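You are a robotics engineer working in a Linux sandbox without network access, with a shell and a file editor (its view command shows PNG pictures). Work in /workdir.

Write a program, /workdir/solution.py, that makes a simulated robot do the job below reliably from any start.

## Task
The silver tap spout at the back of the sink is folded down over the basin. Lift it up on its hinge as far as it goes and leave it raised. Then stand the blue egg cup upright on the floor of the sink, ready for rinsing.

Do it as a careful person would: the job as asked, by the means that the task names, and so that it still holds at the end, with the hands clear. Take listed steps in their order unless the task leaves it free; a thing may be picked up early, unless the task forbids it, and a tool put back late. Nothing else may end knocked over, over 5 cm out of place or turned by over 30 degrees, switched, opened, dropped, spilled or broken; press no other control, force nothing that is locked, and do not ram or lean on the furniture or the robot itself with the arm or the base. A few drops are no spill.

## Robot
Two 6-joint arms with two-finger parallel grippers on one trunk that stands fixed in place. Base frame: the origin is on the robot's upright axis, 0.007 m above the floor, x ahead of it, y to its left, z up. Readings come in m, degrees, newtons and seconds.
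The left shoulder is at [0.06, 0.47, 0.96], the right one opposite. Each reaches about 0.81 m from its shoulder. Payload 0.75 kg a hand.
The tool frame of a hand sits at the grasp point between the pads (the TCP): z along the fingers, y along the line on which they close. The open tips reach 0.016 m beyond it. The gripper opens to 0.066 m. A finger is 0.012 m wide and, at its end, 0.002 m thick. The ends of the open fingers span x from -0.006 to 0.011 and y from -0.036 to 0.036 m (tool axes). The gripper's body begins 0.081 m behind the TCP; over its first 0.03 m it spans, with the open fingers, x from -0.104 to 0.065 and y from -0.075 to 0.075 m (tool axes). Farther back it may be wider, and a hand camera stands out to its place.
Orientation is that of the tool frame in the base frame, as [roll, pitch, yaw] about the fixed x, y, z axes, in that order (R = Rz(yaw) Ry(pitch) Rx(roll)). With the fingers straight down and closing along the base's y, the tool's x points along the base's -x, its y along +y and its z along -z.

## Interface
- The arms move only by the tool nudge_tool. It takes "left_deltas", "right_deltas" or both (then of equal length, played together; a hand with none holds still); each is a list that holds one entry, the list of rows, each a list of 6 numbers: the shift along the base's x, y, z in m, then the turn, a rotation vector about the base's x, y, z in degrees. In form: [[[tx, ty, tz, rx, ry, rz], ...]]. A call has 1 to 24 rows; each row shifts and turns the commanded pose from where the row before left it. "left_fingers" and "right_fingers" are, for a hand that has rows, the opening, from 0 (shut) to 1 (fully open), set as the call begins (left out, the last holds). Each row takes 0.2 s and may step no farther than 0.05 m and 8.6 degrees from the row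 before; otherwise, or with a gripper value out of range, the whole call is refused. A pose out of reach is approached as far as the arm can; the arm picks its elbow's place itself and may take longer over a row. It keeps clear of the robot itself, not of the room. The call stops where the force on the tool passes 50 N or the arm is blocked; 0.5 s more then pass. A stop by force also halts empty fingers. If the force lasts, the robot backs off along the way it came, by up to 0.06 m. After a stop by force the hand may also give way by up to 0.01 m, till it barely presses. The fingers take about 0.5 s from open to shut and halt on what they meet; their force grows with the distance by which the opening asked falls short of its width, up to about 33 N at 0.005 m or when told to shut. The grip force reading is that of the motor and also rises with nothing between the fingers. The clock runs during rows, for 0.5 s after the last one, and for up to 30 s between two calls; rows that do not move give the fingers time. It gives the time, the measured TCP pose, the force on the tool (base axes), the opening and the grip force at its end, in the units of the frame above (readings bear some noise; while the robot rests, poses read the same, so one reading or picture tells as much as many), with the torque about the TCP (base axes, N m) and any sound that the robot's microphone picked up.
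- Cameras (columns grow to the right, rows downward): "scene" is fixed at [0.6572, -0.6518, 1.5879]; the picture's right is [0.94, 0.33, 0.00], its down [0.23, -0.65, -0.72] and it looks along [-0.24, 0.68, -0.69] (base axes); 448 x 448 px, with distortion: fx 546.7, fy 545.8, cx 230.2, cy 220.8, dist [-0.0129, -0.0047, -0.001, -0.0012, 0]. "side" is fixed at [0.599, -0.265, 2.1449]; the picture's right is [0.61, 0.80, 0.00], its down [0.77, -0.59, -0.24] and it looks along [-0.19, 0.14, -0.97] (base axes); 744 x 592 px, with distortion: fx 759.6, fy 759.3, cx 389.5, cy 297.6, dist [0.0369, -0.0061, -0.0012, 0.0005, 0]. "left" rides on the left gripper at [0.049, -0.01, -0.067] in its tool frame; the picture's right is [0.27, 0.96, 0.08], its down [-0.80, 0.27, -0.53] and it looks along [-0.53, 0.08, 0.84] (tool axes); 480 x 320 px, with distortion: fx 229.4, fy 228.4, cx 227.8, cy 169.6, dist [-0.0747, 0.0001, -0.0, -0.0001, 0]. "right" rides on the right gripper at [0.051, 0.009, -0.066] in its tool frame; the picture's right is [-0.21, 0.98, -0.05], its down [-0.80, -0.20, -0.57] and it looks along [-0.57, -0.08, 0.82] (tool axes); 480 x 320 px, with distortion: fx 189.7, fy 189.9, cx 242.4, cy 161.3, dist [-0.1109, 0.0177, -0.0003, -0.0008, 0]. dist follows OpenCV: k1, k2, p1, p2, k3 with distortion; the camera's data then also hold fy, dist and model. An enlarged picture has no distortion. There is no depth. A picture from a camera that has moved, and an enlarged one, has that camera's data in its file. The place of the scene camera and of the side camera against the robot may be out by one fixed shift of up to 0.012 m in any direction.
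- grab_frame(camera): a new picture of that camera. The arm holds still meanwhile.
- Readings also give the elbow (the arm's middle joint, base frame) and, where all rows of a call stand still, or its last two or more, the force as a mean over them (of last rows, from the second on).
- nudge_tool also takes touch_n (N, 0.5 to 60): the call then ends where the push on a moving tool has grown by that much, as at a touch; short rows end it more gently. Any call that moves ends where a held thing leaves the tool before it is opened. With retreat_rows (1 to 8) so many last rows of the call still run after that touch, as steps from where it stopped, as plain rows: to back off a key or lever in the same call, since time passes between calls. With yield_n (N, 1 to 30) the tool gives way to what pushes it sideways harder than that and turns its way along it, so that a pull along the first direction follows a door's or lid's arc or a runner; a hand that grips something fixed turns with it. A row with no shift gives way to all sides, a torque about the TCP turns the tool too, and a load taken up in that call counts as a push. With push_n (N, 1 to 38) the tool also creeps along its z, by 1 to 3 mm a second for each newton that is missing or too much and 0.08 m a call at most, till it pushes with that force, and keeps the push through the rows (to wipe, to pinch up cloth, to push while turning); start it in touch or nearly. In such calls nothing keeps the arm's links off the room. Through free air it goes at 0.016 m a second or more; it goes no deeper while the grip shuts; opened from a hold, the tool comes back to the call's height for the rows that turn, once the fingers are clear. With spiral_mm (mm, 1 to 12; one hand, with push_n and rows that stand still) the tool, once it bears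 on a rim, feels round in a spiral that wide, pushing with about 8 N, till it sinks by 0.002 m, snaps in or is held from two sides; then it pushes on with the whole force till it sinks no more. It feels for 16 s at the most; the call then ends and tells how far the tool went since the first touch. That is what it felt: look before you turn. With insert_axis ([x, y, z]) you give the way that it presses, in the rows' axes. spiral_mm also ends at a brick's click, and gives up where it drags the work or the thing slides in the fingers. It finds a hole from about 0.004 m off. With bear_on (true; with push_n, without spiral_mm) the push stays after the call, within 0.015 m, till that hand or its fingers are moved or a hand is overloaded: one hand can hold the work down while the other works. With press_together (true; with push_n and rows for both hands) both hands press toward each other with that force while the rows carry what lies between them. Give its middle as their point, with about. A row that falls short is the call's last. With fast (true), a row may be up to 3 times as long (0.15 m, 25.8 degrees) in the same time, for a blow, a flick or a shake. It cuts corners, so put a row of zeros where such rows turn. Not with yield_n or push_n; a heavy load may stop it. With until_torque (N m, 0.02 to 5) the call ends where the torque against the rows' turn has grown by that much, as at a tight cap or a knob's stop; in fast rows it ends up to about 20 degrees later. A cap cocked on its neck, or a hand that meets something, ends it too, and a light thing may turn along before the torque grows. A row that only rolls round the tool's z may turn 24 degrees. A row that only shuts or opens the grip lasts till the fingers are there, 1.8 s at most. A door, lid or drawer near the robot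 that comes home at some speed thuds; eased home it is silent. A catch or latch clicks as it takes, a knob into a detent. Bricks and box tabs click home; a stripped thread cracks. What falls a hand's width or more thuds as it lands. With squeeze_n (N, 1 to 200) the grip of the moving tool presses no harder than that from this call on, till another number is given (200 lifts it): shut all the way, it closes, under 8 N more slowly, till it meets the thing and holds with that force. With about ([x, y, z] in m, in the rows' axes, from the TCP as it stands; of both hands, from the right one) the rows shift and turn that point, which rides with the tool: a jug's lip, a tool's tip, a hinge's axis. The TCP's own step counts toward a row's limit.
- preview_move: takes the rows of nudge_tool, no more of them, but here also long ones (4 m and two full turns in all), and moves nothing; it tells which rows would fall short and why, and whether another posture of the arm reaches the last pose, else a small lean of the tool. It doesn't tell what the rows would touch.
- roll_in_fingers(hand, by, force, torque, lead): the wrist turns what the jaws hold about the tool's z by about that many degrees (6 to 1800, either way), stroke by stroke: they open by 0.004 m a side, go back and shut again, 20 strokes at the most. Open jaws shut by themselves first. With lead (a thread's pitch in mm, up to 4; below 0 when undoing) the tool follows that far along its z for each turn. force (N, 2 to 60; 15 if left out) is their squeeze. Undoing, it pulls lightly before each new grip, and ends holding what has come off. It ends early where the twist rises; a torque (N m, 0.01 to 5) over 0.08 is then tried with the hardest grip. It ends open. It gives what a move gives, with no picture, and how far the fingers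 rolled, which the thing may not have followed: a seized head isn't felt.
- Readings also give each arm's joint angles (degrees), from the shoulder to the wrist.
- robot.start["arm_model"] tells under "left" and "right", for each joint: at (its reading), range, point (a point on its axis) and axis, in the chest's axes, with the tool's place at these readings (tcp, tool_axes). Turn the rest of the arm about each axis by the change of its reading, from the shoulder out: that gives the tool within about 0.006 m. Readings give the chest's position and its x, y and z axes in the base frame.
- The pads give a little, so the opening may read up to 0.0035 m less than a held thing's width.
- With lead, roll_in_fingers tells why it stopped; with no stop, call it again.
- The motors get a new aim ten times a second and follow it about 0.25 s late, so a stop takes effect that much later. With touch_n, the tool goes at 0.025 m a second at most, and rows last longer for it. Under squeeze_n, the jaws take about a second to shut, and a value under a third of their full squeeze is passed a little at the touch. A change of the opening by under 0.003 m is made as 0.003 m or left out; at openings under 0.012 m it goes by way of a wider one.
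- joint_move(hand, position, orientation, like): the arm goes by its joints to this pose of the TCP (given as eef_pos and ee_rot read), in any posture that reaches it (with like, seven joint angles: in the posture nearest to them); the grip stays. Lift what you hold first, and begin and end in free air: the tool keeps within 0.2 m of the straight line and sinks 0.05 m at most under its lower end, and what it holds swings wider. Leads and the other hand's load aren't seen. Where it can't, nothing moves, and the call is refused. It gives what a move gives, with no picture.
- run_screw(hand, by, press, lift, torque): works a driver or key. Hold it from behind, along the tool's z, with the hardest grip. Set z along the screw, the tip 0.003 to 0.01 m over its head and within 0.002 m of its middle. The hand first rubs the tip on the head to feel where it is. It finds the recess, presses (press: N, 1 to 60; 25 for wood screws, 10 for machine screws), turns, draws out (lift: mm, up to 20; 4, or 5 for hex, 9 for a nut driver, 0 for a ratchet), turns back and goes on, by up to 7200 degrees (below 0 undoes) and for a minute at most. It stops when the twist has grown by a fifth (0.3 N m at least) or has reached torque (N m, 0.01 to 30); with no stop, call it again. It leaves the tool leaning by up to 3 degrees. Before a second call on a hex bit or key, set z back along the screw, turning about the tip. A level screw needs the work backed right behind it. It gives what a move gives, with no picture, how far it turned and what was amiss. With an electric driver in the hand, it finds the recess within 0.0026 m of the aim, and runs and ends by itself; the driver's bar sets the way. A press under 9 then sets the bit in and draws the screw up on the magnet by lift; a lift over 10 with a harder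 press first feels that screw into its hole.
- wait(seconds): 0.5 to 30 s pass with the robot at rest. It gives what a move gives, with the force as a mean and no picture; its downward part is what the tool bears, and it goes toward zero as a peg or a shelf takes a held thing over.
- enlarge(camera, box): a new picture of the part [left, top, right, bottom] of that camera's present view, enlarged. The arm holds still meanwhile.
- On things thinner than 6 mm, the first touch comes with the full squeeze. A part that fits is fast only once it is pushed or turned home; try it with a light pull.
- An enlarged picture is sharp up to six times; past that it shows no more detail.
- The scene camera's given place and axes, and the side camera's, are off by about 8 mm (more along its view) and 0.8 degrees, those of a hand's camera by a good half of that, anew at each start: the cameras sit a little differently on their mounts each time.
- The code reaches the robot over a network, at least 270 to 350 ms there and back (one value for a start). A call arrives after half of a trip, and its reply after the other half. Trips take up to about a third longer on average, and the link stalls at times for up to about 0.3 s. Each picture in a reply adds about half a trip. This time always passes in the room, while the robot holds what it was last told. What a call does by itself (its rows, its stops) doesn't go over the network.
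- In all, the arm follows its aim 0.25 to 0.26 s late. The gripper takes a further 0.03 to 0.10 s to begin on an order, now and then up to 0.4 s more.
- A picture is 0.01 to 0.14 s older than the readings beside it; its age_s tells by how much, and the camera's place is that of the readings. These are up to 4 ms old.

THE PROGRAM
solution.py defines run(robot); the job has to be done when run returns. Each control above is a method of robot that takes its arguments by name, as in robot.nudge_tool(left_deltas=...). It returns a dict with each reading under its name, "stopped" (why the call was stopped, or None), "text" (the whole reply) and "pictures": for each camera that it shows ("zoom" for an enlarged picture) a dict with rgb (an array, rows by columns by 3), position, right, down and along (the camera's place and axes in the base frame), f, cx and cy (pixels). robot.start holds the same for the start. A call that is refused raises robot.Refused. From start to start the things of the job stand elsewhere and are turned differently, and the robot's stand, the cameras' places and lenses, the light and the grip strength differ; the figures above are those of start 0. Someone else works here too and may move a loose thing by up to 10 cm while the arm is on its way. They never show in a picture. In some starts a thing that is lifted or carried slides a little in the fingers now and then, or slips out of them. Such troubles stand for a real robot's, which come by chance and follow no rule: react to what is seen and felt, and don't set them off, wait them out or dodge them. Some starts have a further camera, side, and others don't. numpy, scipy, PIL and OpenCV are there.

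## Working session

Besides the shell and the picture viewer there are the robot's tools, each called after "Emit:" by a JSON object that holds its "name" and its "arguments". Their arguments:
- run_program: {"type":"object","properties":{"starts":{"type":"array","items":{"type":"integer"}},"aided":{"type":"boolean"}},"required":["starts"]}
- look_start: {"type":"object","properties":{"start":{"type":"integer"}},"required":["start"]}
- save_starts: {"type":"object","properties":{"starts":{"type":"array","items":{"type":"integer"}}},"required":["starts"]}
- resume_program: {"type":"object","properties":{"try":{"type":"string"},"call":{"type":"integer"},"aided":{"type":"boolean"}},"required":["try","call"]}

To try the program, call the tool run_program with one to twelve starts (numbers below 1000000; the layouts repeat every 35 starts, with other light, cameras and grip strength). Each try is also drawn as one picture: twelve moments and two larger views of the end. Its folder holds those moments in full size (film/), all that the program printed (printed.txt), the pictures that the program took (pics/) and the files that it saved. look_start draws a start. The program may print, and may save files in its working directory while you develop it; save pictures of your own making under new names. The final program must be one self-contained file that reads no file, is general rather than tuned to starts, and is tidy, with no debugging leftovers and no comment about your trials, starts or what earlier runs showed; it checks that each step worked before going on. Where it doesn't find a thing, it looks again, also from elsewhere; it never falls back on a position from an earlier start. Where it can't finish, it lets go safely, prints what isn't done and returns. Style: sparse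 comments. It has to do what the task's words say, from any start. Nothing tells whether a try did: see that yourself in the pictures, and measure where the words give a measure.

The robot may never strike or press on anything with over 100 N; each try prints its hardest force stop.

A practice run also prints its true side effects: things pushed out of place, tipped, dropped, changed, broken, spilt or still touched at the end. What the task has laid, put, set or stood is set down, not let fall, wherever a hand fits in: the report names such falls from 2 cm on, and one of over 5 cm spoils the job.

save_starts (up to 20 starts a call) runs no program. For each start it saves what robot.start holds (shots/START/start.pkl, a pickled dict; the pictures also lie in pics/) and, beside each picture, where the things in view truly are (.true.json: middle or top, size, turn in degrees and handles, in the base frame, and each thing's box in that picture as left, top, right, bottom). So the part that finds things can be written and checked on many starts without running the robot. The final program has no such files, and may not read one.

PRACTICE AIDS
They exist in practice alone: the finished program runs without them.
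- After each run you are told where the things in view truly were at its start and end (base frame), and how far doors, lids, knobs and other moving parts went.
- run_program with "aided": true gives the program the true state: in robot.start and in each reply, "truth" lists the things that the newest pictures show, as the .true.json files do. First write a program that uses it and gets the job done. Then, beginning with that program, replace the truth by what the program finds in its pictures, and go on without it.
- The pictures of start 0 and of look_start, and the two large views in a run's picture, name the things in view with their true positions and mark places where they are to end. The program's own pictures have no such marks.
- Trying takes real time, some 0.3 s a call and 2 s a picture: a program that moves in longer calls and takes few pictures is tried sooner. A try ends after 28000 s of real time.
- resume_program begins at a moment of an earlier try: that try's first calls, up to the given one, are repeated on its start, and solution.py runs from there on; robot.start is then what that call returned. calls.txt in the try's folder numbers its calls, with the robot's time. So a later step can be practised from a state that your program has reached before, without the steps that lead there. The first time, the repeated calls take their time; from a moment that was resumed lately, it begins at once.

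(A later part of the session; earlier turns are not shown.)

Emit:
{"name": "run_program", "arguments": {"starts": [100,101,102,103,104,105,106,107,108,109,110,111]}}

```text
start 100: the program ran to its end; ended at 137 s after 83 calls; force stops 0; side effects: none; picture: runs/027_start100/film.png
truly, at the start (base frame, m): tap spout middle [0.651, -0.217, 0.897], turned to 52.0 degrees (shut 0.0, open 52.0); egg cup middle [0.335, 0.002, 0.904], turned 116.0 degrees; sink top [0.526, -0.198, 0.757], turned -84.0 degrees; right igniter button middle [0.401, 0.185, 0.87], slid to -0.0 (shut 0.0, open 0.003); right hob knob middle [0.379, 0.218, 0.87], turned to 0.0 degrees (shut 0.0, open 150.0); sink plug middle [0.537, -0.202, 0.765], turned -109.0 degrees; pan support middle [0.521, 0.32, 0.895], turned -84.0 degrees; plug chain middle [0.613, -0.242, 0.78]; left hob knob middle [0.362, 0.392, 0.87], turned to 0.0 degrees (shut 0.0, open 150.0); wire clip middle [0.465, 0.378, 0.866], turned -84.0 degrees; hand shower middle [0.675, -0.049, 0.924], turned -84.0 degrees; tap knob middle [0.749, -0.278, 0.899], turned to -0.0 degrees (shut 0.0, open 90.0); cutlery drawer middle [0.473, -0.215, 0.676], slid to 0.0 (shut 0.0, open 0.31); left igniter button middle [0.377, 0.43, 0.87], slid to -0.0 (shut 0.0, open 0.003)
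truly, at the end (base frame, m): tap spout middle [0.686, -0.213, 0.971], turned to 0.0 degrees (shut 0.0, open 52.0); egg cup middle [0.544, -0.135, 0.788], turned 119.0 degrees; sink top [0.526, -0.198, 0.757], turned -84.0 degrees; left hob knob middle [0.362, 0.392, 0.87], turned to 0.0 degrees (shut 0.0, open 150.0); left igniter button middle [0.377, 0.43, 0.87], slid to -0.0 (shut 0.0, open 0.003); wire clip middle [0.465, 0.378, 0.866], turned -84.0 degrees; right hob knob middle [0.379, 0.218, 0.87], turned to 0.0 degrees (shut 0.0, open 150.0); pan support middle [0.521, 0.32, 0.895], turned -84.0 degrees; draining board middle [0.475, 0.697, 0.878], turned -84.0 degrees; right igniter button middle [0.401, 0.185, 0.87], slid to -0.0 (shut 0.0, open 0.003)
truly, parts that move: tap spout turns from 0 (shut) to 52 (open) degrees: 52 at the start, -0 to 52 on the way, 0 at the end; right igniter button slides from 0 (shut) to 3 (open) mm: -0 at the start, -0 to -0 on the way, -0 at the end; right hob knob turns from 0 (shut) to 150 (open) degrees: 0 at the start, 0 to 0 on the way, 0 at the end; left hob knob turns from 0 (shut) to 150 (open) degrees: 0 at the start, 0 to 0 on the way, 0 at the end; tap knob turns from 0 (shut) to 90 (open) degrees: -0 at the start, -0 to -0 on the way, -0 at the end; cutlery drawer slides from 0 (shut) to 310 (open) mm: 0 at the start, 0 to 0 on the way, 0 at the end; left igniter button slides from 0 (shut) to 3 (open) mm: -0 at the start, -0 to -0 on the way, -0 at the end; shower valve knob turns from 0 (shut) to 90 (open) degrees: 0 at the start, 0 to 0 on the way, 0 at the end
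Done: the spout is raised and the egg cup stands in the sink.

start 101: the program ran to its end; ended at 146 s after 91 calls; force stops 0; side effects: none; picture: runs/027_start101/film.png
truly, at the start (base frame, m): tap spout middle [0.648, -0.109, 0.894], turned to 52.0 degrees (shut 0.0, open 52.0); egg cup middle [0.373, 0.139, 0.902], turned -167.0 degrees; sink top [0.522, -0.092, 0.754], turned -83.0 degrees; right igniter button middle [0.391, 0.288, 0.866], slid to -0.0 (shut 0.0, open 0.003); right hob knob middle [0.368, 0.321, 0.867], turned to 0.0 degrees (shut 0.0, open 150.0); sink plug middle [0.533, -0.096, 0.762], turned -108.0 degrees; plug chain middle [0.609, -0.135, 0.777]; hand shower middle [0.668, 0.059, 0.921], turned -83.0 degrees; pan support middle [0.508, 0.426, 0.892], turned -83.0 degrees; tap knob middle [0.747, -0.169, 0.896], turned to -0.0 degrees (shut 0.0, open 90.0); cutlery drawer middle [0.47, -0.11, 0.672], slid to 0.0 (shut 0.0, open 0.31)
truly, at the end (base frame, m): tap spout middle [0.683, -0.105, 0.968], turned to 0.0 degrees (shut 0.0, open 52.0); egg cup middle [0.502, -0.026, 0.787], turned -172.0 degrees; sink top [0.522, -0.092, 0.754], turned -83.0 degrees; left hob knob middle [0.348, 0.495, 0.867], turned to 0.0 degrees (shut 0.0, open 150.0); left igniter button middle [0.362, 0.532, 0.866], slid to -0.0 (shut 0.0, open 0.003); right hob knob middle [0.368, 0.321, 0.867], turned to 0.0 degrees (shut 0.0, open 150.0); wire clip middle [0.451, 0.482, 0.863], turned -83.0 degrees; right igniter button middle [0.391, 0.288, 0.866], slid to -0.0 (shut 0.0, open 0.003); pan support middle [0.508, 0.426, 0.892], turned -83.0 degrees
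truly, parts that move: tap spout turns from 0 (shut) to 52 (open) degrees: 52 at the start, -0 to 52 on the way, 0 at the end; right igniter button slides from 0 (shut) to 3 (open) mm: -0 at the start, -0 to -0 on the way, -0 at the end; right hob knob turns from 0 (shut) to 150 (open) degrees: 0 at the start, 0 to 0 on the way, 0 at the end; tap knob turns from 0 (shut) to 90 (open) degrees: -0 at the start, -0 to -0 on the way, -0 at the end; cutlery drawer slides from 0 (shut) to 310 (open) mm: 0 at the start, 0 to 0 on the way, 0 at the end; left hob knob turns from 0 (shut) to 150 (open) degrees: 0 at the start, 0 to 0 on the way, 0 at the end; left igniter button slides from 0 (shut) to 3 (open) mm: -0 at the start, -0 to -0 on the way, -0 at the end; shower valve knob turns from 0 (shut) to 90 (open) degrees: 0 at the start, 0 to 0 on the way, 0 at the end
Done: the spout is raised and the egg cup stands in the sink.

start 102: the program ran to its end; ended at 141 s after 83 calls; force stops 0; side effects: none; picture: runs/027_start102/film.png
truly, at the start (base frame, m): tap spout middle [0.672, -0.216, 0.9], turned to 52.0 degrees (shut 0.0, open 52.0); egg cup middle [0.419, 0.027, 0.909], turned -127.0 degrees; sink top [0.546, -0.198, 0.76], turned -84.0 degrees; right igniter button middle [0.421, 0.185, 0.873], slid to -0.0 (shut 0.0, open 0.003); right hob knob middle [0.399, 0.218, 0.874], turned to 0.0 degrees (shut 0.0, open 150.0); pan support middle [0.54, 0.321, 0.899], turned -84.0 degrees; left hob knob middle [0.381, 0.392, 0.874], turned to 0.0 degrees (shut 0.0, open 150.0); wire clip middle [0.484, 0.378, 0.87], turned -84.0 degrees; left igniter button middle [0.396, 0.429, 0.873], slid to -0.0 (shut 0.0, open 0.003); hand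 shower middle [0.695, -0.048, 0.928], turned -84.0 degrees
truly, at the end (base frame, m): tap spout middle [0.707, -0.213, 0.975], turned to 0.0 degrees (shut 0.0, open 52.0); egg cup middle [0.54, -0.142, 0.793], turned -112.0 degrees; sink top [0.546, -0.198, 0.76], turned -84.0 degrees; left hob knob middle [0.381, 0.392, 0.874], turned to 0.0 degrees (shut 0.0, open 150.0); left igniter button middle [0.396, 0.429, 0.873], slid to -0.0 (shut 0.0, open 0.003); wire clip middle [0.484, 0.378, 0.87], turned -84.0 degrees; right hob knob middle [0.399, 0.218, 0.874], turned to 0.0 degrees (shut 0.0, open 150.0); draining board middle [0.479, 0.695, 0.882], turned -84.0 degrees; pan support middle [0.54, 0.321, 0.899], turned -84.0 degrees; right igniter button middle [0.421, 0.185, 0.873], slid to -0.0 (shut 0.0, open 0.003)
truly, parts that move: tap spout turns from 0 (shut) to 52 (open) degrees: 52 at the start, -0 to 52 on the way, 0 at the end; right igniter button slides from 0 (shut) to 3 (open) mm: -0 at the start, -0 to -0 on the way, -0 at the end; right hob knob turns from 0 (shut) to 150 (open) degrees: 0 at the start, 0 to 0 on the way, 0 at the end; left hob knob turns from 0 (shut) to 150 (open) degrees: 0 at the start, 0 to 0 on the way, 0 at the end; left igniter button slides from 0 (shut) to 3 (open) mm: -0 at the start, -0 to -0 on the way, -0 at the end; cutlery drawer slides from 0 (shut) to 310 (open) mm: 0 at the start, 0 to 0 on the way, 0 at the end; shower valve knob turns from 0 (shut) to 90 (open) degrees: 0 at the start, 0 to 0 on the way, 0 at the end; tap knob turns from 0 (shut) to 90 (open) degrees: -0 at the start, -0 to -0 on the way, -0 at the end
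Done: the spout is raised and the egg cup stands in the sink.

start 103: the program ran to its end; ended at 147 s after 89 calls; force stops 0; side effects: none; picture: runs/027_start103/film.png
truly, at the start (base frame, m): tap spout middle [0.659, -0.163, 0.891], turned to 52.0 degrees (shut 0.0, open 52.0); egg cup middle [0.335, 0.11, 0.897], turned 139.0 degrees; sink top [0.535, -0.138, 0.751], turned -87.0 degrees; right igniter button middle [0.428, 0.25, 0.864], slid to -0.0 (shut 0.0, open 0.003); right hob knob middle [0.408, 0.284, 0.864], turned to 0.0 degrees (shut 0.0, open 150.0); pan support middle [0.554, 0.38, 0.889], turned -87.0 degrees; left hob knob middle [0.399, 0.459, 0.864], turned to 0.0 degrees (shut 0.0, open 150.0); sink plug middle [0.546, -0.142, 0.76], turned -112.0 degrees; hand shower middle [0.69, 0.004, 0.919], turned -87.0 degrees
truly, at the end (base frame, m): tap spout middle [0.695, -0.161, 0.965], turned to 0.0 degrees (shut 0.0, open 52.0); egg cup middle [0.538, -0.074, 0.781], turned 148.0 degrees; sink top [0.535, -0.138, 0.751], turned -87.0 degrees; left hob knob middle [0.399, 0.459, 0.864], turned to 0.0 degrees (shut 0.0, open 150.0); left igniter button middle [0.415, 0.496, 0.864], slid to -0.0 (shut 0.0, open 0.003); right hob knob middle [0.408, 0.284, 0.864], turned to 0.0 degrees (shut 0.0, open 150.0); right igniter button middle [0.428, 0.25, 0.864], slid to -0.0 (shut 0.0, open 0.003); pan support middle [0.554, 0.38, 0.889], turned -87.0 degrees
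truly, parts that move: tap spout turns from 0 (shut) to 52 (open) degrees: 52 at the start, -0 to 52 on the way, 0 at the end; right igniter button slides from 0 (shut) to 3 (open) mm: -0 at the start, -0 to -0 on the way, -0 at the end; right hob knob turns from 0 (shut) to 150 (open) degrees: 0 at the start, 0 to 0 on the way, 0 at the end; left hob knob turns from 0 (shut) to 150 (open) degrees: 0 at the start, 0 to 0 on the way, 0 at the end; left igniter button slides from 0 (shut) to 3 (open) mm: -0 at the start, -0 to -0 on the way, -0 at the end; cutlery drawer slides from 0 (shut) to 310 (open) mm: 0 at the start, 0 to 0 on the way, 0 at the end; tap knob turns from 0 (shut) to 90 (open) degrees: -0 at the start, -0 to -0 on the way, -0 at the end; shower valve knob turns from 0 (shut) to 90 (open) degrees: 0 at the start, 0 to 0 on the way, 0 at the end
Done: the spout is raised and the egg cup stands in the sink.

start 104: the program ran to its end; ended at 131 s after 79 calls; force stops 1, the hardest at 50 N; side effects: none; picture: runs/027_start104/film.png
truly, at the start (base frame, m): tap spout middle [0.639, -0.093, 0.896], turned to 52.0 degrees (shut 0.0, open 52.0); egg cup middle [0.305, 0.1, 0.903], turned 135.0 degrees; sink top [0.513, -0.075, 0.756], turned -84.0 degrees; right igniter button middle [0.386, 0.307, 0.869], slid to -0.0 (shut 0.0, open 0.003); right hob knob middle [0.365, 0.341, 0.869], turned to 0.0 degrees (shut 0.0, open 150.0); sink plug middle [0.524, -0.078, 0.765], turned -109.0 degrees; plug chain middle [0.596, -0.124, 0.78]; hand shower middle [0.661, 0.075, 0.924], turned -84.0 degrees; tap knob middle [0.737, -0.154, 0.899], turned to -0.0 degrees (shut 0.0, open 90.0); pan support middle [0.506, 0.443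, 0.894], turned -84.0 degrees; cutlery drawer middle [0.461, -0.092, 0.675], slid to 0.0 (shut 0.0, open 0.31)
truly, at the end (base frame, m): tap spout middle [0.674, -0.089, 0.97], turned to 0.0 degrees (shut 0.0, open 52.0); egg cup middle [0.506, -0.013, 0.787], turned 116.0 degrees; sink top [0.513, -0.075, 0.756], turned -84.0 degrees; left hob knob middle [0.346, 0.515, 0.869], turned to 0.0 degrees (shut 0.0, open 150.0); left igniter button middle [0.361, 0.552, 0.869], slid to -0.0 (shut 0.0, open 0.003); right hob knob middle [0.365, 0.341, 0.869], turned to 0.0 degrees (shut 0.0, open 150.0); wire clip middle [0.449, 0.501, 0.866], turned -84.0 degrees; right igniter button middle [0.386, 0.307, 0.869], slid to -0.0 (shut 0.0, open 0.003); pan support middle [0.506, 0.443, 0.894], turned -84.0 degrees
truly, parts that move: tap spout turns from 0 (shut) to 52 (open) degrees: 52 at the start, -0 to 52 on the way, 0 at the end; right igniter button slides from 0 (shut) to 3 (open) mm: -0 at the start, -0 to -0 on the way, -0 at the end; right hob knob turns from 0 (shut) to 150 (open) degrees: 0 at the start, 0 to 0 on the way, 0 at the end; tap knob turns from 0 (shut) to 90 (open) degrees: -0 at the start, -0 to -0 on the way, -0 at the end; cutlery drawer slides from 0 (shut) to 310 (open) mm: 0 at the start, 0 to 0 on the way, 0 at the end; left hob knob turns from 0 (shut) to 150 (open) degrees: 0 at the start, 0 to 0 on the way, 0 at the end; left igniter button slides from 0 (shut) to 3 (open) mm: -0 at the start, -0 to -0 on the way, -0 at the end; shower valve knob turns from 0 (shut) to 90 (open) degrees: 0 at the start, 0 to 0 on the way, 0 at the end
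Done: the spout is raised and the egg cup stands in the sink.

start 105: the program ran to its end; ended at 145 s after 84 calls; force stops 0; side effects: none; picture: runs/027_start105/film.png
truly, at the start (base frame, m): tap spout middle [0.656, -0.254, 0.887], turned to 52.0 degrees (shut 0.0, open 52.0); egg cup middle [0.359, 0.012, 0.894], turned 178.0 degrees; sink top [0.533, -0.224, 0.747], turned -89.0 degrees; right igniter button middle [0.443, 0.168, 0.859], slid to -0.0 (shut 0.0, open 0.003); right hob knob middle [0.425, 0.204, 0.86], turned to 0.0 degrees (shut 0.0, open 150.0); pan support middle [0.575, 0.292, 0.885], turned -89.0 degrees; left hob knob middle [0.423, 0.379, 0.86], turned to 0.0 degrees (shut 0.0, open 150.0); hand shower middle [0.695, -0.089, 0.914], turned -90.0 degrees
truly, at the end (base frame, m): tap spout middle [0.691, -0.254, 0.961], turned to 0.0 degrees (shut 0.0, open 52.0); egg cup middle [0.535, -0.165, 0.778], turned -164.0 degrees; sink top [0.533, -0.224, 0.747], turned -89.0 degrees; left hob knob middle [0.423, 0.379, 0.86], turned to 0.0 degrees (shut 0.0, open 150.0); left igniter button middle [0.441, 0.414, 0.859], slid to -0.0 (shut 0.0, open 0.003); wire clip middle [0.524, 0.355, 0.856], turned -89.0 degrees; right hob knob middle [0.425, 0.204, 0.86], turned to 0.0 degrees (shut 0.0, open 150.0)
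truly, parts that move: tap spout turns from 0 (shut) to 52 (open) degrees: 52 at the start, -0 to 52 on the way, 0 at the end; right igniter button slides from 0 (shut) to 3 (open) mm: -0 at the start, -0 to -0 on the way, -0 at the end; right hob knob turns from 0 (shut) to 150 (open) degrees: 0 at the start, 0 to 0 on the way, 0 at the end; left hob knob turns from 0 (shut) to 150 (open) degrees: 0 at the start, 0 to 0 on the way, 0 at the end; left igniter button slides from 0 (shut) to 3 (open) mm: -0 at the start, -0 to -0 on the way, -0 at the end; cutlery drawer slides from 0 (shut) to 310 (open) mm: 0 at the start, 0 to 0 on the way, 0 at the end; tap knob turns from 0 (shut) to 90 (open) degrees: -0 at the start, -0 to -0 on the way, -0 at the end; shower valve knob turns from 0 (shut) to 90 (open) degrees: 0 at the start, 0 to 0 on the way, 0 at the end
Done: the spout is raised and the egg cup stands in the sink.

start 106: the program ran to its end; ended at 136 s after 83 calls; force stops 0; side effects: none; picture: runs/027_start106/film.png
truly, at the start (base frame, m): tap spout middle [0.695, -0.198, 0.898], turned to 52.0 degrees (shut 0.0, open 52.0); egg cup middle [0.367, 0.015, 0.904], turned 91.0 degrees; sink top [0.57, -0.171, 0.758], turned -88.0 degrees; right igniter button middle [0.469, 0.218, 0.871], slid to -0.0 (shut 0.0, open 0.003); right hob knob middle [0.45, 0.253, 0.871], turned to 0.0 degrees (shut 0.0, open 150.0)
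truly, at the end (base frame, m): tap spout middle [0.73, -0.197, 0.972], turned to 0.0 degrees (shut 0.0, open 52.0); egg cup middle [0.592, -0.108, 0.788], turned 86.0 degrees; sink top [0.57, -0.171, 0.758], turned -88.0 degrees; left hob knob middle [0.443, 0.428, 0.871], turned to 0.0 degrees (shut 0.0, open 150.0); left igniter button middle [0.46, 0.464, 0.871], slid to -0.0 (shut 0.0, open 0.003); right hob knob middle [0.45, 0.253, 0.871], turned to 0.0 degrees (shut 0.0, open 150.0)
truly, parts that move: tap spout turns from 0 (shut) to 52 (open) degrees: 52 at the start, -0 to 52 on the way, 0 at the end; right igniter button slides from 0 (shut) to 3 (open) mm: -0 at the start, -0 to -0 on the way, -0 at the end; right hob knob turns from 0 (shut) to 150 (open) degrees: 0 at the start, 0 to 0 on the way, 0 at the end; left hob knob turns from 0 (shut) to 150 (open) degrees: 0 at the start, 0 to 0 on the way, 0 at the end; left igniter button slides from 0 (shut) to 3 (open) mm: -0 at the start, -0 to -0 on the way, -0 at the end; cutlery drawer slides from 0 (shut) to 310 (open) mm: 0 at the start, 0 to 0 on the way, 0 at the end; tap knob turns from 0 (shut) to 90 (open) degrees: -0 at the start, -0 to -0 on the way, -0 at the end; shower valve knob turns from 0 (shut) to 90 (open) degrees: 0 at the start, 0 to 0 on the way, 0 at the end
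Done: the spout is raised and the egg cup stands in the sink.

start 107: the program ran to its end; ended at 125 s after 80 calls; force stops 0; side effects: none; picture: runs/027_start107/film.png
truly, at the start (base frame, m): tap spout middle [0.62, -0.28, 0.903], turned to 52.0 degrees (shut 0.0, open 52.0); egg cup middle [0.326, -0.014, 0.909], turned 70.0 degrees; sink top [0.497, -0.249, 0.763], turned -90.0 degrees; left igniter button middle [0.408, 0.389, 0.876], slid to -0.0 (shut 0.0, open 0.003); left hob knob middle [0.39, 0.354, 0.876], turned to 0.0 degrees (shut 0.0, open 150.0); wire clip middle [0.491, 0.329, 0.873], turned -90.0 degrees; pan support middle [0.541, 0.267, 0.901], turned -90.0 degrees; draining board middle [0.532, 0.646, 0.884], turned -89.0 degrees; right hob knob middle [0.391, 0.179, 0.876], turned to 0.0 degrees (shut 0.0, open 150.0); right igniter button middle [0.409, 0.143, 0.876], slid to -0.0 (shut 0.0, open 0.003); sink plug middle [0.508, -0.254, 0.772], turned -115.0 degrees; hand shower middle [0.659, -0.115, 0.931], turned -90.0 degrees; plug chain middle [0.578, -0.301, 0.787]
truly, at the end (base frame, m): tap spout middle [0.656, -0.28, 0.977], turned to 0.0 degrees (shut 0.0, open 52.0); egg cup middle [0.501, -0.191, 0.793], turned 84.0 degrees; sink top [0.497, -0.249, 0.763], turned -90.0 degrees; left hob knob middle [0.39, 0.354, 0.876], turned to 0.0 degrees (shut 0.0, open 150.0); left igniter button middle [0.408, 0.389, 0.876], slid to -0.0 (shut 0.0, open 0.003); wire clip middle [0.491, 0.329, 0.873], turned -90.0 degrees; right hob knob middle [0.391, 0.179, 0.876], turned to 0.0 degrees (shut 0.0, open 150.0)
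truly, parts that move: tap spout turns from 0 (shut) to 52 (open) degrees: 52 at the start, -0 to 52 on the way, 0 at the end; left igniter button slides from 0 (shut) to 3 (open) mm: -0 at the start, -0 to -0 on the way, -0 at the end; left hob knob turns from 0 (shut) to 150 (open) degrees: 0 at the start, 0 to 0 on the way, 0 at the end; right hob knob turns from 0 (shut) to 150 (open) degrees: 0 at the start, 0 to 0 on the way, 0 at the end; right igniter button slides from 0 (shut) to 3 (open) mm: -0 at the start, -0 to -0 on the way, -0 at the end; cutlery drawer slides from 0 (shut) to 310 (open) mm: 0 at the start, 0 to 0 on the way, 0 at the end; shower valve knob turns from 0 (shut) to 90 (open) degrees: 0 at the start, 0 to 0 on the way, 0 at the end; tap knob turns from 0 (shut) to 90 (open) degrees: -0 at the start, -0 to -0 on the way, -0 at the end
Done: the spout is raised and the egg cup stands in the sink.

start 108: the program ran to its end; ended at 156 s after 91 calls; force stops 0; side effects: none; picture: runs/027_start108/film.png
truly, at the start (base frame, m): tap spout middle [0.644, -0.128, 0.896], turned to 52.0 degrees (shut 0.0, open 52.0); egg cup middle [0.335, 0.148, 0.905], turned -91.0 degrees; sink top [0.52, -0.102, 0.756], turned -88.0 degrees; right igniter button middle [0.418, 0.288, 0.868], slid to -0.0 (shut 0.0, open 0.003); right hob knob middle [0.399, 0.322, 0.869], turned to 0.0 degrees (shut 0.0, open 150.0); sink plug middle [0.531, -0.106, 0.764], turned -113.0 degrees; hand shower middle [0.677, 0.038, 0.923], turned -88.0 degrees
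truly, at the end (base frame, m): tap spout middle [0.68, -0.127, 0.97], turned to 0.0 degrees (shut 0.0, open 52.0); egg cup middle [0.56, -0.036, 0.789], turned -133.0 degrees; sink top [0.52, -0.102, 0.756], turned -88.0 degrees; left hob knob middle [0.391, 0.497, 0.869], turned to 0.0 degrees (shut 0.0, open 150.0); left igniter button middle [0.408, 0.533, 0.868], slid to -0.0 (shut 0.0, open 0.003); right hob knob middle [0.399, 0.322, 0.869], turned to 0.0 degrees (shut 0.0, open 150.0); right igniter button middle [0.418, 0.288, 0.868], slid to -0.0 (shut 0.0, open 0.003); wire clip middle [0.493, 0.476, 0.865], turned -88.0 degrees; pan support middle [0.546, 0.416, 0.894], turned -88.0 degrees
truly, parts that move: tap spout turns from 0 (shut) to 52 (open) degrees: 52 at the start, -0 to 52 on the way, 0 at the end; right igniter button slides from 0 (shut) to 3 (open) mm: -0 at the start, -0 to -0 on the way, -0 at the end; right hob knob turns from 0 (shut) to 150 (open) degrees: 0 at the start, 0 to 0 on the way, 0 at the end; left hob knob turns from 0 (shut) to 150 (open) degrees: 0 at the start, 0 to 0 on the way, 0 at the end; left igniter button slides from 0 (shut) to 3 (open) mm: -0 at the start, -0 to -0 on the way, -0 at the end; cutlery drawer slides from 0 (shut) to 310 (open) mm: 0 at the start, 0 to 0 on the way, 0 at the end; shower valve knob turns from 0 (shut) to 90 (open) degrees: 0 at the start, 0 to 0 on the way, 0 at the end; tap knob turns from 0 (shut) to 90 (open) degrees: -0 at the start, -0 to -0 on the way, -0 at the end
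Done: the spout is raised and the egg cup stands in the sink.

start 109: the program ran to its end; ended at 136 s after 81 calls; force stops 0; side effects: none; picture: runs/027_start109/film.png
truly, at the start (base frame, m): tap spout middle [0.696, -0.226, 0.888], turned to 52.0 degrees (shut 0.0, open 52.0); egg cup middle [0.419, 0.045, 0.896], turned -42.0 degrees; sink top [0.574, -0.19, 0.748], turned -92.0 degrees; right igniter button middle [0.502, 0.205, 0.86], slid to -0.0 (shut 0.0, open 0.003); right hob knob middle [0.485, 0.242, 0.861], turned to 0.0 degrees (shut 0.0, open 150.0); sink plug middle [0.585, -0.196, 0.756], turned -117.0 degrees; plug chain middle [0.655, -0.244, 0.771]
truly, at the end (base frame, m): tap spout middle [0.732, -0.227, 0.962], turned to 0.0 degrees (shut 0.0, open 52.0); egg cup middle [0.579, -0.128, 0.78], turned -33.0 degrees; sink top [0.574, -0.19, 0.748], turned -92.0 degrees; left hob knob middle [0.491, 0.416, 0.861], turned to 0.0 degrees (shut 0.0, open 150.0); left igniter button middle [0.511, 0.451, 0.86], slid to -0.0 (shut 0.0, open 0.003)
truly, parts that move: tap spout turns from 0 (shut) to 52 (open) degrees: 52 at the start, -0 to 52 on the way, 0 at the end; right igniter button slides from 0 (shut) to 3 (open) mm: -0 at the start, -0 to -0 on the way, -0 at the end; right hob knob turns from 0 (shut) to 150 (open) degrees: 0 at the start, 0 to 0 on the way, 0 at the end; left hob knob turns from 0 (shut) to 150 (open) degrees: 0 at the start, 0 to 0 on the way, 0 at the end; left igniter button slides from 0 (shut) to 3 (open) mm: -0 at the start, -0 to -0 on the way, -0 at the end; cutlery drawer slides from 0 (shut) to 310 (open) mm: 0 at the start, 0 to 0 on the way, 0 at the end; shower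 valve knob turns from 0 (shut) to 90 (open) degrees: 0 at the start, 0 to 0 on the way, 0 at the end; tap knob turns from 0 (shut) to 90 (open) degrees: -0 at the start, -0 to -0 on the way, -0 at the end
Done: the spout is raised and the egg cup stands in the sink.

start 110: the program ran to its end; ended at 140 s after 84 calls; force stops 0; side effects: none; picture: runs/027_start110/film.png
truly, at the start (base frame, m): tap spout middle [0.665, -0.108, 0.892], turned to 52.0 degrees (shut 0.0, open 52.0); egg cup middle [0.373, 0.142, 0.9], turned -130.0 degrees; sink top [0.54, -0.085, 0.752], turned -86.0 degrees; right igniter button middle [0.426, 0.301, 0.865], slid to -0.0 (shut 0.0, open 0.003); right hob knob middle [0.406, 0.335, 0.865], turned to 0.0 degrees (shut 0.0, open 150.0); sink plug middle [0.551, -0.09, 0.761], turned -111.0 degrees; hand shower middle [0.693, 0.059, 0.92], turned -86.0 degrees; plug chain middle [0.626, -0.132, 0.776]
truly, at the end (base frame, m): tap spout middle [0.7, -0.106, 0.966], turned to 0.0 degrees (shut 0.0, open 52.0); egg cup middle [0.518, -0.005, 0.784], turned -120.0 degrees; sink top [0.54, -0.085, 0.752], turned -86.0 degrees; left hob knob middle [0.393, 0.509, 0.865], turned to 0.0 degrees (shut 0.0, open 150.0); left igniter button middle [0.409, 0.546, 0.865], slid to -0.0 (shut 0.0, open 0.003); right hob knob middle [0.406, 0.335, 0.865], turned to 0.0 degrees (shut 0.0, open 150.0); right igniter button middle [0.426, 0.301, 0.865], slid to -0.0 (shut 0.0, open 0.003); wire clip middle [0.496, 0.492, 0.862], turned -86.0 degrees; pan support middle [0.55, 0.433, 0.89], turned -86.0 degrees
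truly, parts that move: tap spout turns from 0 (shut) to 52 (open) degrees: 52 at the start, -0 to 52 on the way, 0 at the end; right igniter button slides from 0 (shut) to 3 (open) mm: -0 at the start, -0 to -0 on the way, -0 at the end; right hob knob turns from 0 (shut) to 150 (open) degrees: 0 at the start, 0 to 0 on the way, 0 at the end; left hob knob turns from 0 (shut) to 150 (open) degrees: 0 at the start, 0 to 0 on the way, 0 at the end; left igniter button slides from 0 (shut) to 3 (open) mm: -0 at the start, -0 to -0 on the way, -0 at the end; cutlery drawer slides from 0 (shut) to 310 (open) mm: 0 at the start, 0 to 0 on the way, 0 at the end; tap knob turns from 0 (shut) to 90 (open) degrees: -0 at the start, -0 to -0 on the way, -0 at the end; shower valve knob turns from 0 (shut) to 90 (open) degrees: 0 at the start, 0 to 0 on the way, 0 at the end
Done: the spout is raised and the egg cup stands in the sink.

start 111: the program ran to its end; ended at 138 s after 84 calls; force stops 0; side effects: none; picture: runs/027_start111/film.png
truly, at the start (base frame, m): tap spout middle [0.688, -0.22, 0.884], turned to 52.0 degrees (shut 0.0, open 52.0); egg cup middle [0.424, 0.093, 0.892], turned 119.0 degrees; sink top [0.569, -0.174, 0.744], turned -96.0 degrees; right igniter button middle [0.528, 0.226, 0.857], slid to -0.0 (shut 0.0, open 0.003); right hob knob middle [0.514, 0.263, 0.857], turned to 0.0 degrees (shut 0.0, open 150.0)
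truly, at the end (base frame, m): tap spout middle [0.723, -0.224, 0.958], turned to 0.0 degrees (shut 0.0, open 52.0); egg cup middle [0.604, -0.118, 0.776], turned 79.0 degrees; sink top [0.569, -0.174, 0.744], turned -96.0 degrees; left hob knob middle [0.534, 0.437, 0.857], turned to 0.0 degrees (shut 0.0, open 150.0)
truly, parts that move: tap spout turns from 0 (shut) to 52 (open) degrees: 52 at the start, -0 to 52 on the way, 0 at the end; right igniter button slides from 0 (shut) to 3 (open) mm: -0 at the start, -0 to -0 on the way, -0 at the end; right hob knob turns from 0 (shut) to 150 (open) degrees: 0 at the start, 0 to 0 on the way, 0 at the end; left hob knob turns from 0 (shut) to 150 (open) degrees: 0 at the start, 0 to 0 on the way, 0 at the end; cutlery drawer slides from 0 (shut) to 310 (open) mm: 0 at the start, 0 to 0 on the way, 0 at the end; tap knob turns from 0 (shut) to 90 (open) degrees: -0 at the start, -0 to -0 on the way, -0 at the end; shower valve knob turns from 0 (shut) to 90 (open) degrees: 0 at the start, 0 to 0 on the way, 0 at the end; left igniter button slides from 0 (shut) to 3 (open) mm: -0 at the start, -0 to -0 on the way, -0 at the end
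Done: the spout is raised and the egg cup stands in the sink.
```

View /workdir/runs/027_start104/film.png

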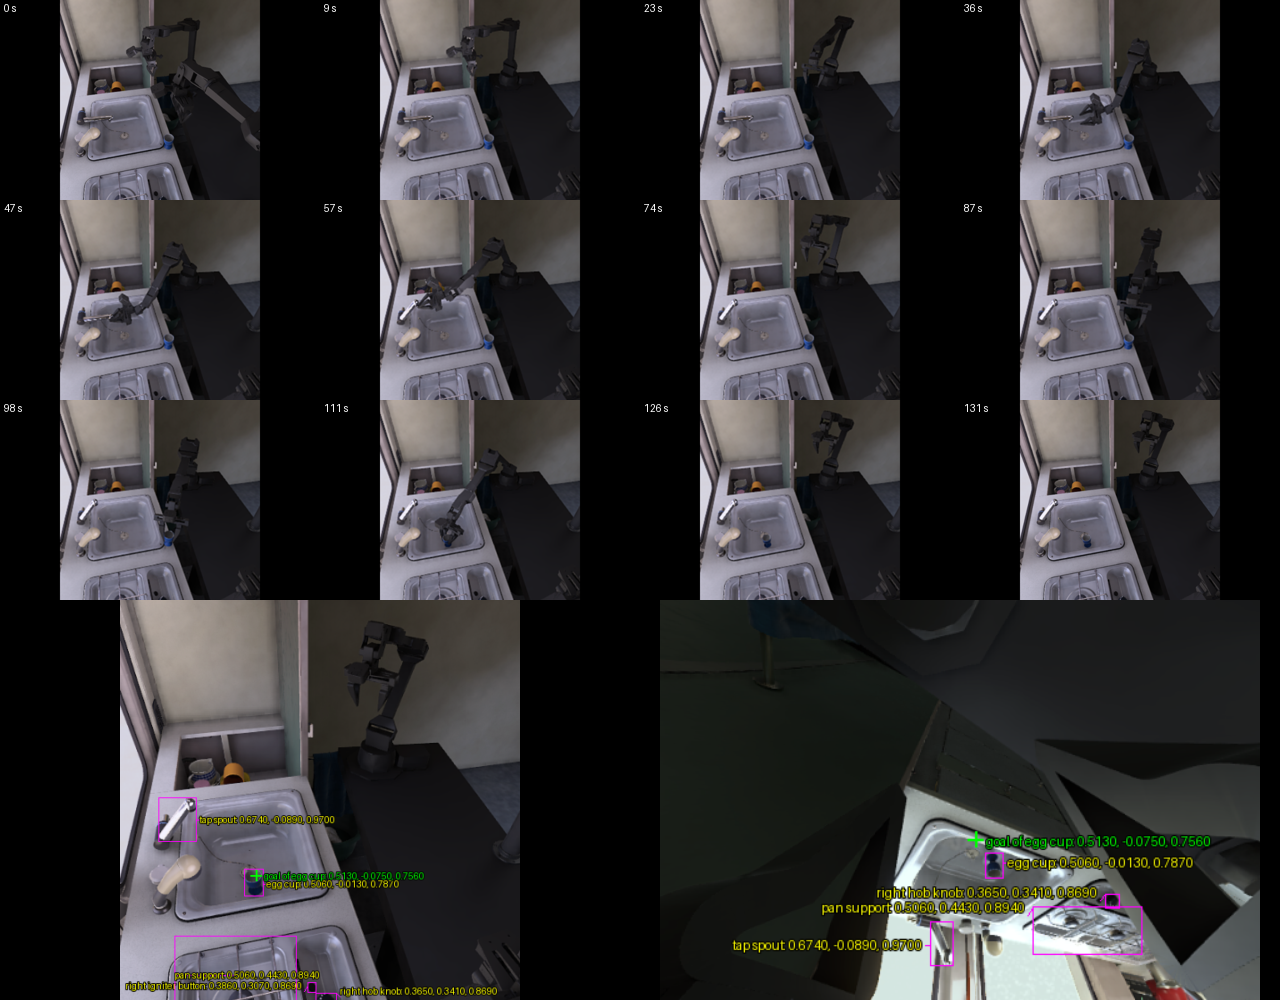

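```bash
cd /workdir && ls runs/027_start104 runs/027_start104/film; cut -c1-220 runs/027_start104/calls.txt | sed -n 1,90p | grep -v grab_frame | cut -c1-200 | head -70; for d in runs/027_*; do echo $d $(cat $d/printed.txt | wc -l) $(grep -ci "stop\|block" $d/calls.txt); done
```

```text
runs/027_start104:
calls.txt
film
film.png
pics
printed.txt
solution.py

runs/027_start104/film:
00_0s.png
01_9s.png
02_23s.png
03_36s.png
04_47s.png
05_57s.png
06_74s.png
07_87s.png
08_98s.png
09_111s.png
10_126s.png
11_131s.png
3 2.6 s enlarge
4 3.0 s enlarge
5 8.9 s nudge_tool
6 13.2 s nudge_tool
8 18.1 s nudge_tool
10 23.2 s nudge_tool
12 27.9 s nudge_tool
14 30.1 s enlarge
15 30.6 s enlarge
16 35.6 s nudge_tool
17 37.2 s nudge_tool
18 38.2 s nudge_tool
19 41.4 s nudge_tool
20 42.6 s nudge_tool
21 43.9 s nudge_tool
22 45.1 s nudge_tool
23 46.8 s nudge_tool
24 48.1 s nudge_tool
25 49.4 s nudge_tool
26 50.6 s nudge_tool
27 51.8 s nudge_tool
28 53.1 s nudge_tool
29 54.4 s nudge_tool
30 55.6 s nudge_tool
31 56.9 s nudge_tool
32 58.1 s nudge_tool
33 59.4 s nudge_tool
34 60.6 s nudge_tool
35 61.8 s nudge_tool
36 62.8 s nudge_tool
37 65.2 s nudge_tool
38 66.8 s nudge_tool
39 67.8 s nudge_tool
40 73.6 s nudge_tool
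41 76.2 s nudge_tool
42 76.5 s enlarge
43 77.0 s enlarge
46 79.0 s enlarge
47 79.5 s enlarge
48 86.8 s nudge_tool
50 89.3 s nudge_tool
52 92.1 s nudge_tool
54 95.2 s nudge_tool
55 96.2 s nudge_tool
56 98.0 s nudge_tool
58 104.3 s nudge_tool
60 106.8 s nudge_tool
62 108.5 s nudge_tool
63 109.7 s nudge_tool
64 110.9 s nudge_tool
65 112.1 s nudge_tool
66 113.4 s nudge_tool
67 114.4 s nudge_tool
68 115.8 s nudge_tool
69 116.8 s nudge_tool
70 120.0 s nudge_tool
72 126.2 s nudge_tool
73 127.7 s nudge_tool
74 128.0 s enlarge
75 128.5 s enlarge
78 130.5 s enlarge
79 131.0 s enlarge
runs/027_start100 1 0
runs/027_start101 1 0
runs/027_start102 1 0
runs/027_start103 1 0
runs/027_start104 1 0
runs/027_start105 1 0
runs/027_start106 1 0
runs/027_start107 1 0
runs/027_start108 1 0
runs/027_start109 1 0
runs/027_start110 1 0
runs/027_start111 1 0
```

```bash
cd /workdir && cp solution.py solution_final_027.py && md5sum solution.py runs/027_start104/solution.py && cat build.sh && ./build.sh dev && wc -l solution.py && cat devlog.py | head -60
```

```text
3453fdc47010aef7d5a39ae9439db84d  solution.py
3453fdc47010aef7d5a39ae9439db84d  runs/027_start104/solution.py
#!/bin/sh
# build.sh dev [extra.py] | build.sh final
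cd /workdir
if [ "$1" = final ]; then cat src/*.py | grep -v '#DEV' > solution.py; else cat src/*.py $2 devlog.py > solution.py; fi
python3 -m py_compile solution.py && wc -l solution.py
1299 solution.py
1299 solution.py


# ---- development only
import pickle, traceback
np.set_printoptions(precision=4, suppress=True, linewidth=200, legacy='1.25')
LOG = []
def note(*a):
    LOG.append(('note', a, None))
    with open('notes.txt', 'a') as f: print(f'[{sum(1 for l in LOG if l[0] not in ("note","start"))}]', *a, file=f)
class Spy:
    def __init__(self, robot):
        self._r = robot; self.start = robot.start; self.Refused = robot.Refused; LOG.append(('start', None, robot.start))
    def __getattr__(self, name):
        f = getattr(self._r, name)
        def call(**kw):
            r = f(**kw); LOG.append((name, kw, r))
            odd = {k: v for k, v in r.items() if not k.startswith(('left_', 'right_', 'chest', 'truth', 'text', 'pict', 'clock', 'taken', 'stops so', 'stopped in', 'left joints', 'right joints')) and v is not None and 'times' not in k}
            if odd: note('ODD', str(odd)[:150])
            return r
        return call
_run = run
def run(robot):
    try: _run(Spy(robot))
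    except Exception: print(traceback.format_exc()[-700:])
    finally: pickle.dump(LOG, open('log.pkl', 'wb'))
def true_spout(robot):
    if 'truth' not in robot.start: return ''
    return [round(52 - t['now'], 1) for t in robot.grab_frame(camera='right')['truth'] if t['name'] == 'tap spout']
```

Emit:
{"name": "run_program", "arguments": {"starts": [104]}}

```text
start 104: the program ran to its end; ended at 138 s after 85 calls; force stops 0; side effects: none; picture: runs/028_start104/film.png
truly, at the start (base frame, m): tap spout middle [0.639, -0.093, 0.896], turned to 52.0 degrees (shut 0.0, open 52.0); egg cup middle [0.305, 0.1, 0.903], turned 135.0 degrees; sink top [0.513, -0.075, 0.756], turned -84.0 degrees; right igniter button middle [0.386, 0.307, 0.869], slid to -0.0 (shut 0.0, open 0.003); right hob knob middle [0.365, 0.341, 0.869], turned to 0.0 degrees (shut 0.0, open 150.0); sink plug middle [0.524, -0.078, 0.765], turned -109.0 degrees; plug chain middle [0.596, -0.124, 0.78]; hand shower middle [0.661, 0.075, 0.924], turned -84.0 degrees; tap knob middle [0.737, -0.154, 0.899], turned to -0.0 degrees (shut 0.0, open 90.0); pan support middle [0.506, 0.443, 0.894], turned -84.0 degrees; cutlery drawer middle [0.461, -0.092, 0.675], slid to 0.0 (shut 0.0, open 0.31)
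truly, at the end (base frame, m): tap spout middle [0.674, -0.089, 0.97], turned to 0.0 degrees (shut 0.0, open 52.0); egg cup middle [0.51, -0.011, 0.787], turned 106.0 degrees; sink top [0.513, -0.075, 0.756], turned -84.0 degrees; left hob knob middle [0.346, 0.515, 0.869], turned to 0.0 degrees (shut 0.0, open 150.0); left igniter button middle [0.361, 0.552, 0.869], slid to -0.0 (shut 0.0, open 0.003); right hob knob middle [0.365, 0.341, 0.869], turned to 0.0 degrees (shut 0.0, open 150.0); wire clip middle [0.449, 0.501, 0.866], turned -84.0 degrees; right igniter button middle [0.386, 0.307, 0.869], slid to -0.0 (shut 0.0, open 0.003); pan support middle [0.506, 0.443, 0.894], turned -84.0 degrees
truly, parts that move: tap spout turns from 0 (shut) to 52 (open) degrees: 52 at the start, -0 to 52 on the way, 0 at the end; right igniter button slides from 0 (shut) to 3 (open) mm: -0 at the start, -0 to -0 on the way, -0 at the end; right hob knob turns from 0 (shut) to 150 (open) degrees: 0 at the start, 0 to 0 on the way, 0 at the end; tap knob turns from 0 (shut) to 90 (open) degrees: -0 at the start, -0 to -0 on the way, -0 at the end; cutlery drawer slides from 0 (shut) to 310 (open) mm: 0 at the start, 0 to 0 on the way, 0 at the end; left hob knob turns from 0 (shut) to 150 (open) degrees: 0 at the start, 0 to 0 on the way, 0 at the end; left igniter button slides from 0 (shut) to 3 (open) mm: -0 at the start, -0 to -0 on the way, -0 at the end; shower valve knob turns from 0 (shut) to 90 (open) degrees: 0 at the start, 0 to 0 on the way, 0 at the end
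Done: the spout is raised and the egg cup stands in the sink.
```

```bash
cd /workdir && cat > solution.py <<'E'
def run(robot):
    s = robot.start
    print({k: s.get(k) for k in ('clock', 'stopped', 'right_eef_pos', 'right_ft_force', 'right_grip_width')})
    print({k: v for k, v in s.items() if 'stop' in k})
E
grep -n "^def \|^class \|    def " src/*.py | cut -c1-140 | sed -n 1,140p | grep -i "spout\|arc\|raise\|lift"
```

```text
src/b_view.py:122:def arc(centre, radius, start, end, count):
src/d_room.py:39:def along_spout(angle, distance):
src/d_room.py:43:def spout_outline(angle, eye):
src/d_room.py:54:def spout_scores(view, angles):
src/d_room.py:70:def find_spout(views):
src/e_cup.py:140:def search_cup(view, model):
src/g_plan.py:26:def under_spout(angle, axes):
src/g_plan.py:108:    def below_spout(self, arm):
src/h_job.py:80:    def see_spout(self):
src/h_job.py:92:    def swing_spout(self, arm):
src/h_job.py:118:    def raise_spout(self):
src/h_job.py:142:    def search(self, views):
```

Emit:
{"name": "resume_program", "arguments": {"try": "027_start104", "call": 36}}

```text
start 104: the program ran to its end; ended at 63 s after 0 calls; force stops 1, the hardest at 50 N; side effects: tap spout is still touched; picture: runs/029_start104/film.png
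truly, at the start (base frame, m): tap spout middle [0.639, -0.093, 0.896], turned to 52.0 degrees (shut 0.0, open 52.0); egg cup middle [0.305, 0.1, 0.903], turned 135.0 degrees; sink top [0.513, -0.075, 0.756], turned -84.0 degrees; right igniter button middle [0.386, 0.307, 0.869], slid to -0.0 (shut 0.0, open 0.003); right hob knob middle [0.365, 0.341, 0.869], turned to 0.0 degrees (shut 0.0, open 150.0); sink plug middle [0.524, -0.078, 0.765], turned -109.0 degrees; plug chain middle [0.596, -0.124, 0.78]; hand shower middle [0.661, 0.075, 0.924], turned -84.0 degrees; tap knob middle [0.737, -0.154, 0.899], turned to -0.0 degrees (shut 0.0, open 90.0); pan support middle [0.506, 0.443, 0.894], turned -84.0 degrees; cutlery drawer middle [0.461, -0.092, 0.675], slid to 0.0 (shut 0.0, open 0.31)
truly, at the end (base frame, m): tap spout middle [0.674, -0.089, 0.97], turned to -0.0 degrees (shut 0.0, open 52.0); egg cup middle [0.305, 0.1, 0.903], turned 135.0 degrees; sink top [0.513, -0.075, 0.756], turned -84.0 degrees; tap knob middle [0.737, -0.154, 0.899], turned to -0.0 degrees (shut 0.0, open 90.0); hand shower middle [0.661, 0.075, 0.924], turned -84.0 degrees; shower valve knob middle [0.714, 0.022, 0.896], turned to 0.0 degrees (shut 0.0, open 90.0); plug chain middle [0.596, -0.124, 0.78]; sink plug middle [0.524, -0.078, 0.765], turned -109.0 degrees; left hob knob middle [0.346, 0.515, 0.869], turned to 0.0 degrees (shut 0.0, open 150.0); left igniter button middle [0.361, 0.552, 0.869], slid to -0.0 (shut 0.0, open 0.003); right hob knob middle [0.365, 0.341, 0.869], turned to 0.0 degrees (shut 0.0, open 150.0); cutlery drawer middle [0.461, -0.092, 0.675], slid to 0.0 (shut 0.0, open 0.31); wire clip middle [0.449, 0.501, 0.866], turned -84.0 degrees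; right igniter button middle [0.386, 0.307, 0.869], slid to -0.0 (shut 0.0, open 0.003); pan support middle [0.506, 0.443, 0.894], turned -84.0 degrees
truly, parts that move: tap spout turns from 0 (shut) to 52 (open) degrees: 52 at the start, -0 to 52 on the way, -0 at the end; right igniter button slides from 0 (shut) to 3 (open) mm: -0 at the start, -0 to -0 on the way, -0 at the end; right hob knob turns from 0 (shut) to 150 (open) degrees: 0 at the start, 0 to 0 on the way, 0 at the end; tap knob turns from 0 (shut) to 90 (open) degrees: -0 at the start, -0 to -0 on the way, -0 at the end; cutlery drawer slides from 0 (shut) to 310 (open) mm: 0 at the start, 0 to 0 on the way, 0 at the end; left hob knob turns from 0 (shut) to 150 (open) degrees: 0 at the start, 0 to 0 on the way, 0 at the end; left igniter button slides from 0 (shut) to 3 (open) mm: -0 at the start, -0 to -0 on the way, -0 at the end; shower valve knob turns from 0 (shut) to 90 (open) degrees: 0 at the start, 0 to 0 on the way, 0 at the end
{'clock': 62.8, 'stopped': None, 'right_eef_pos': [0.6074, -0.0767, 0.9963], 'right_ft_force': [-5.0, -0.9, 0.7], 'right_grip_width': 0.0133}
{'stopped': None, 'stops so far': '1, the hardest at 50 N'}
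```

```bash
cd /workdir && cp solution.py probe.py && ./build.sh final && md5sum solution.py
```

```text
1258 solution.py
3453fdc47010aef7d5a39ae9439db84d  solution.py
```

```bash
cd /workdir && cp probe.py solution.py && sed -n 78,141p src/h_job.py
```

```text
    # ---- the spout

    def see_spout(self):
        """Finds how far the spout is raised; False if no camera tells."""
        views = self.close_ups(along_spout(SPOUT_TRAVEL / 2, 0.1), 0.13)
        tour = self.tour(self.right, along_spout(self.spout, np.linspace(0.08, 0.18, 6)), side_on)
        while (angle := find_spout(views)) is None:
            views.append(next(tour, None))
            if views[-1] is None:
                return False
        note('spout seen', angle / DEG, len(views))  #DEV
        self.spout = float(np.clip(angle, 0, SPOUT_TRAVEL))
        return True

    def swing_spout(self, arm):
        """Lifts the spout's tip along its arc with as much force as it takes; True once it stands at its stop."""
        def about_hinge():
            x, y, z = apply(arm.now, CRADLE) - HINGE
            return np.array([np.arctan2(z, -x), np.hypot(x, z), y])

        axes, track = arm.now[:3, :3], np.r_[SPOUT_LENGTH + 0.003, about_hinge()[2]]
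        force, most, stalls = 2.0, 32.0, 0
        for _ in range(90):
            angle, (radius, aside) = about_hinge()[0], 0.7 * about_hinge()[1:] + 0.3 * track
            step = np.clip((SPOUT_TRAVEL - angle) / 2 - 3 * DEG, DEG, 4 * DEG)
            target = along_spout(angle + step, radius) + aside * Y
            push = force * unit(np.cross(Y, target - HINGE))
            stopped = not arm.press(pose(arm.now[:3, 3], axes), target - apply(arm.now, CRADLE), push)
            share = (about_hinge()[0] - angle) / step
            stalls = stalls + 1 if share * step < 0.25 * DEG else 0
            note(f'  arc {about_hinge()[0] / DEG:.1f} f {force:.0f}', arm.read('ft_force'), arm.read('grip_width'), *(about_hinge()[1:] * 1e3).round(1), true_spout(self.robot))  #DEV
            if stalls and force >= most:
                most = min(most + 2.5, 42)
            force = np.clip(force + 2.5 * (1 - max(share, 0)), 0, most)
            if angle > SPOUT_TRAVEL - 12 * DEG and stalls >= (2 if stopped or norm(arm.read("ft_force")) > 31 else 4):
                return True
            if stalls > 18 or angle > SPOUT_TRAVEL + 3 * DEG:
                break
        return False

    def raise_spout(self):
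        arm, stops_felt = self.right, 0
        if not self.see_spout():
            raise Stuck("no camera shows the spout")
        for aside in 0, 0.005, -0.005, 0:
            below = shifted(self.below_spout(arm), aside * Y)
            self.travel(arm, backed(below, 0.06))
            arm.grip(CRADLE_OPENING)
            if arm.settle(backed(below, 0.06), 0.004):
                if arm.straight(below, 0.006) and arm.settle(below, 0.003):
                    stops_felt += self.swing_spout(arm)
                arm.relax()
                arm.straight(backed(arm.now, 0.06))
            arm.grip(FULL_OPENING)
            self.spout = SPOUT_TRAVEL
            self.tuck(arm)
            seen = self.see_spout()
            if self.spout > SPOUT_TRAVEL - stops_felt * SPOUT_SIGHT:
                return
        if not seen or self.spout < SPOUT_TRAVEL - SPOUT_SIGHT:
            raise Stuck("the spout doesn't come up to its stop")

    # ---- the egg cup
```

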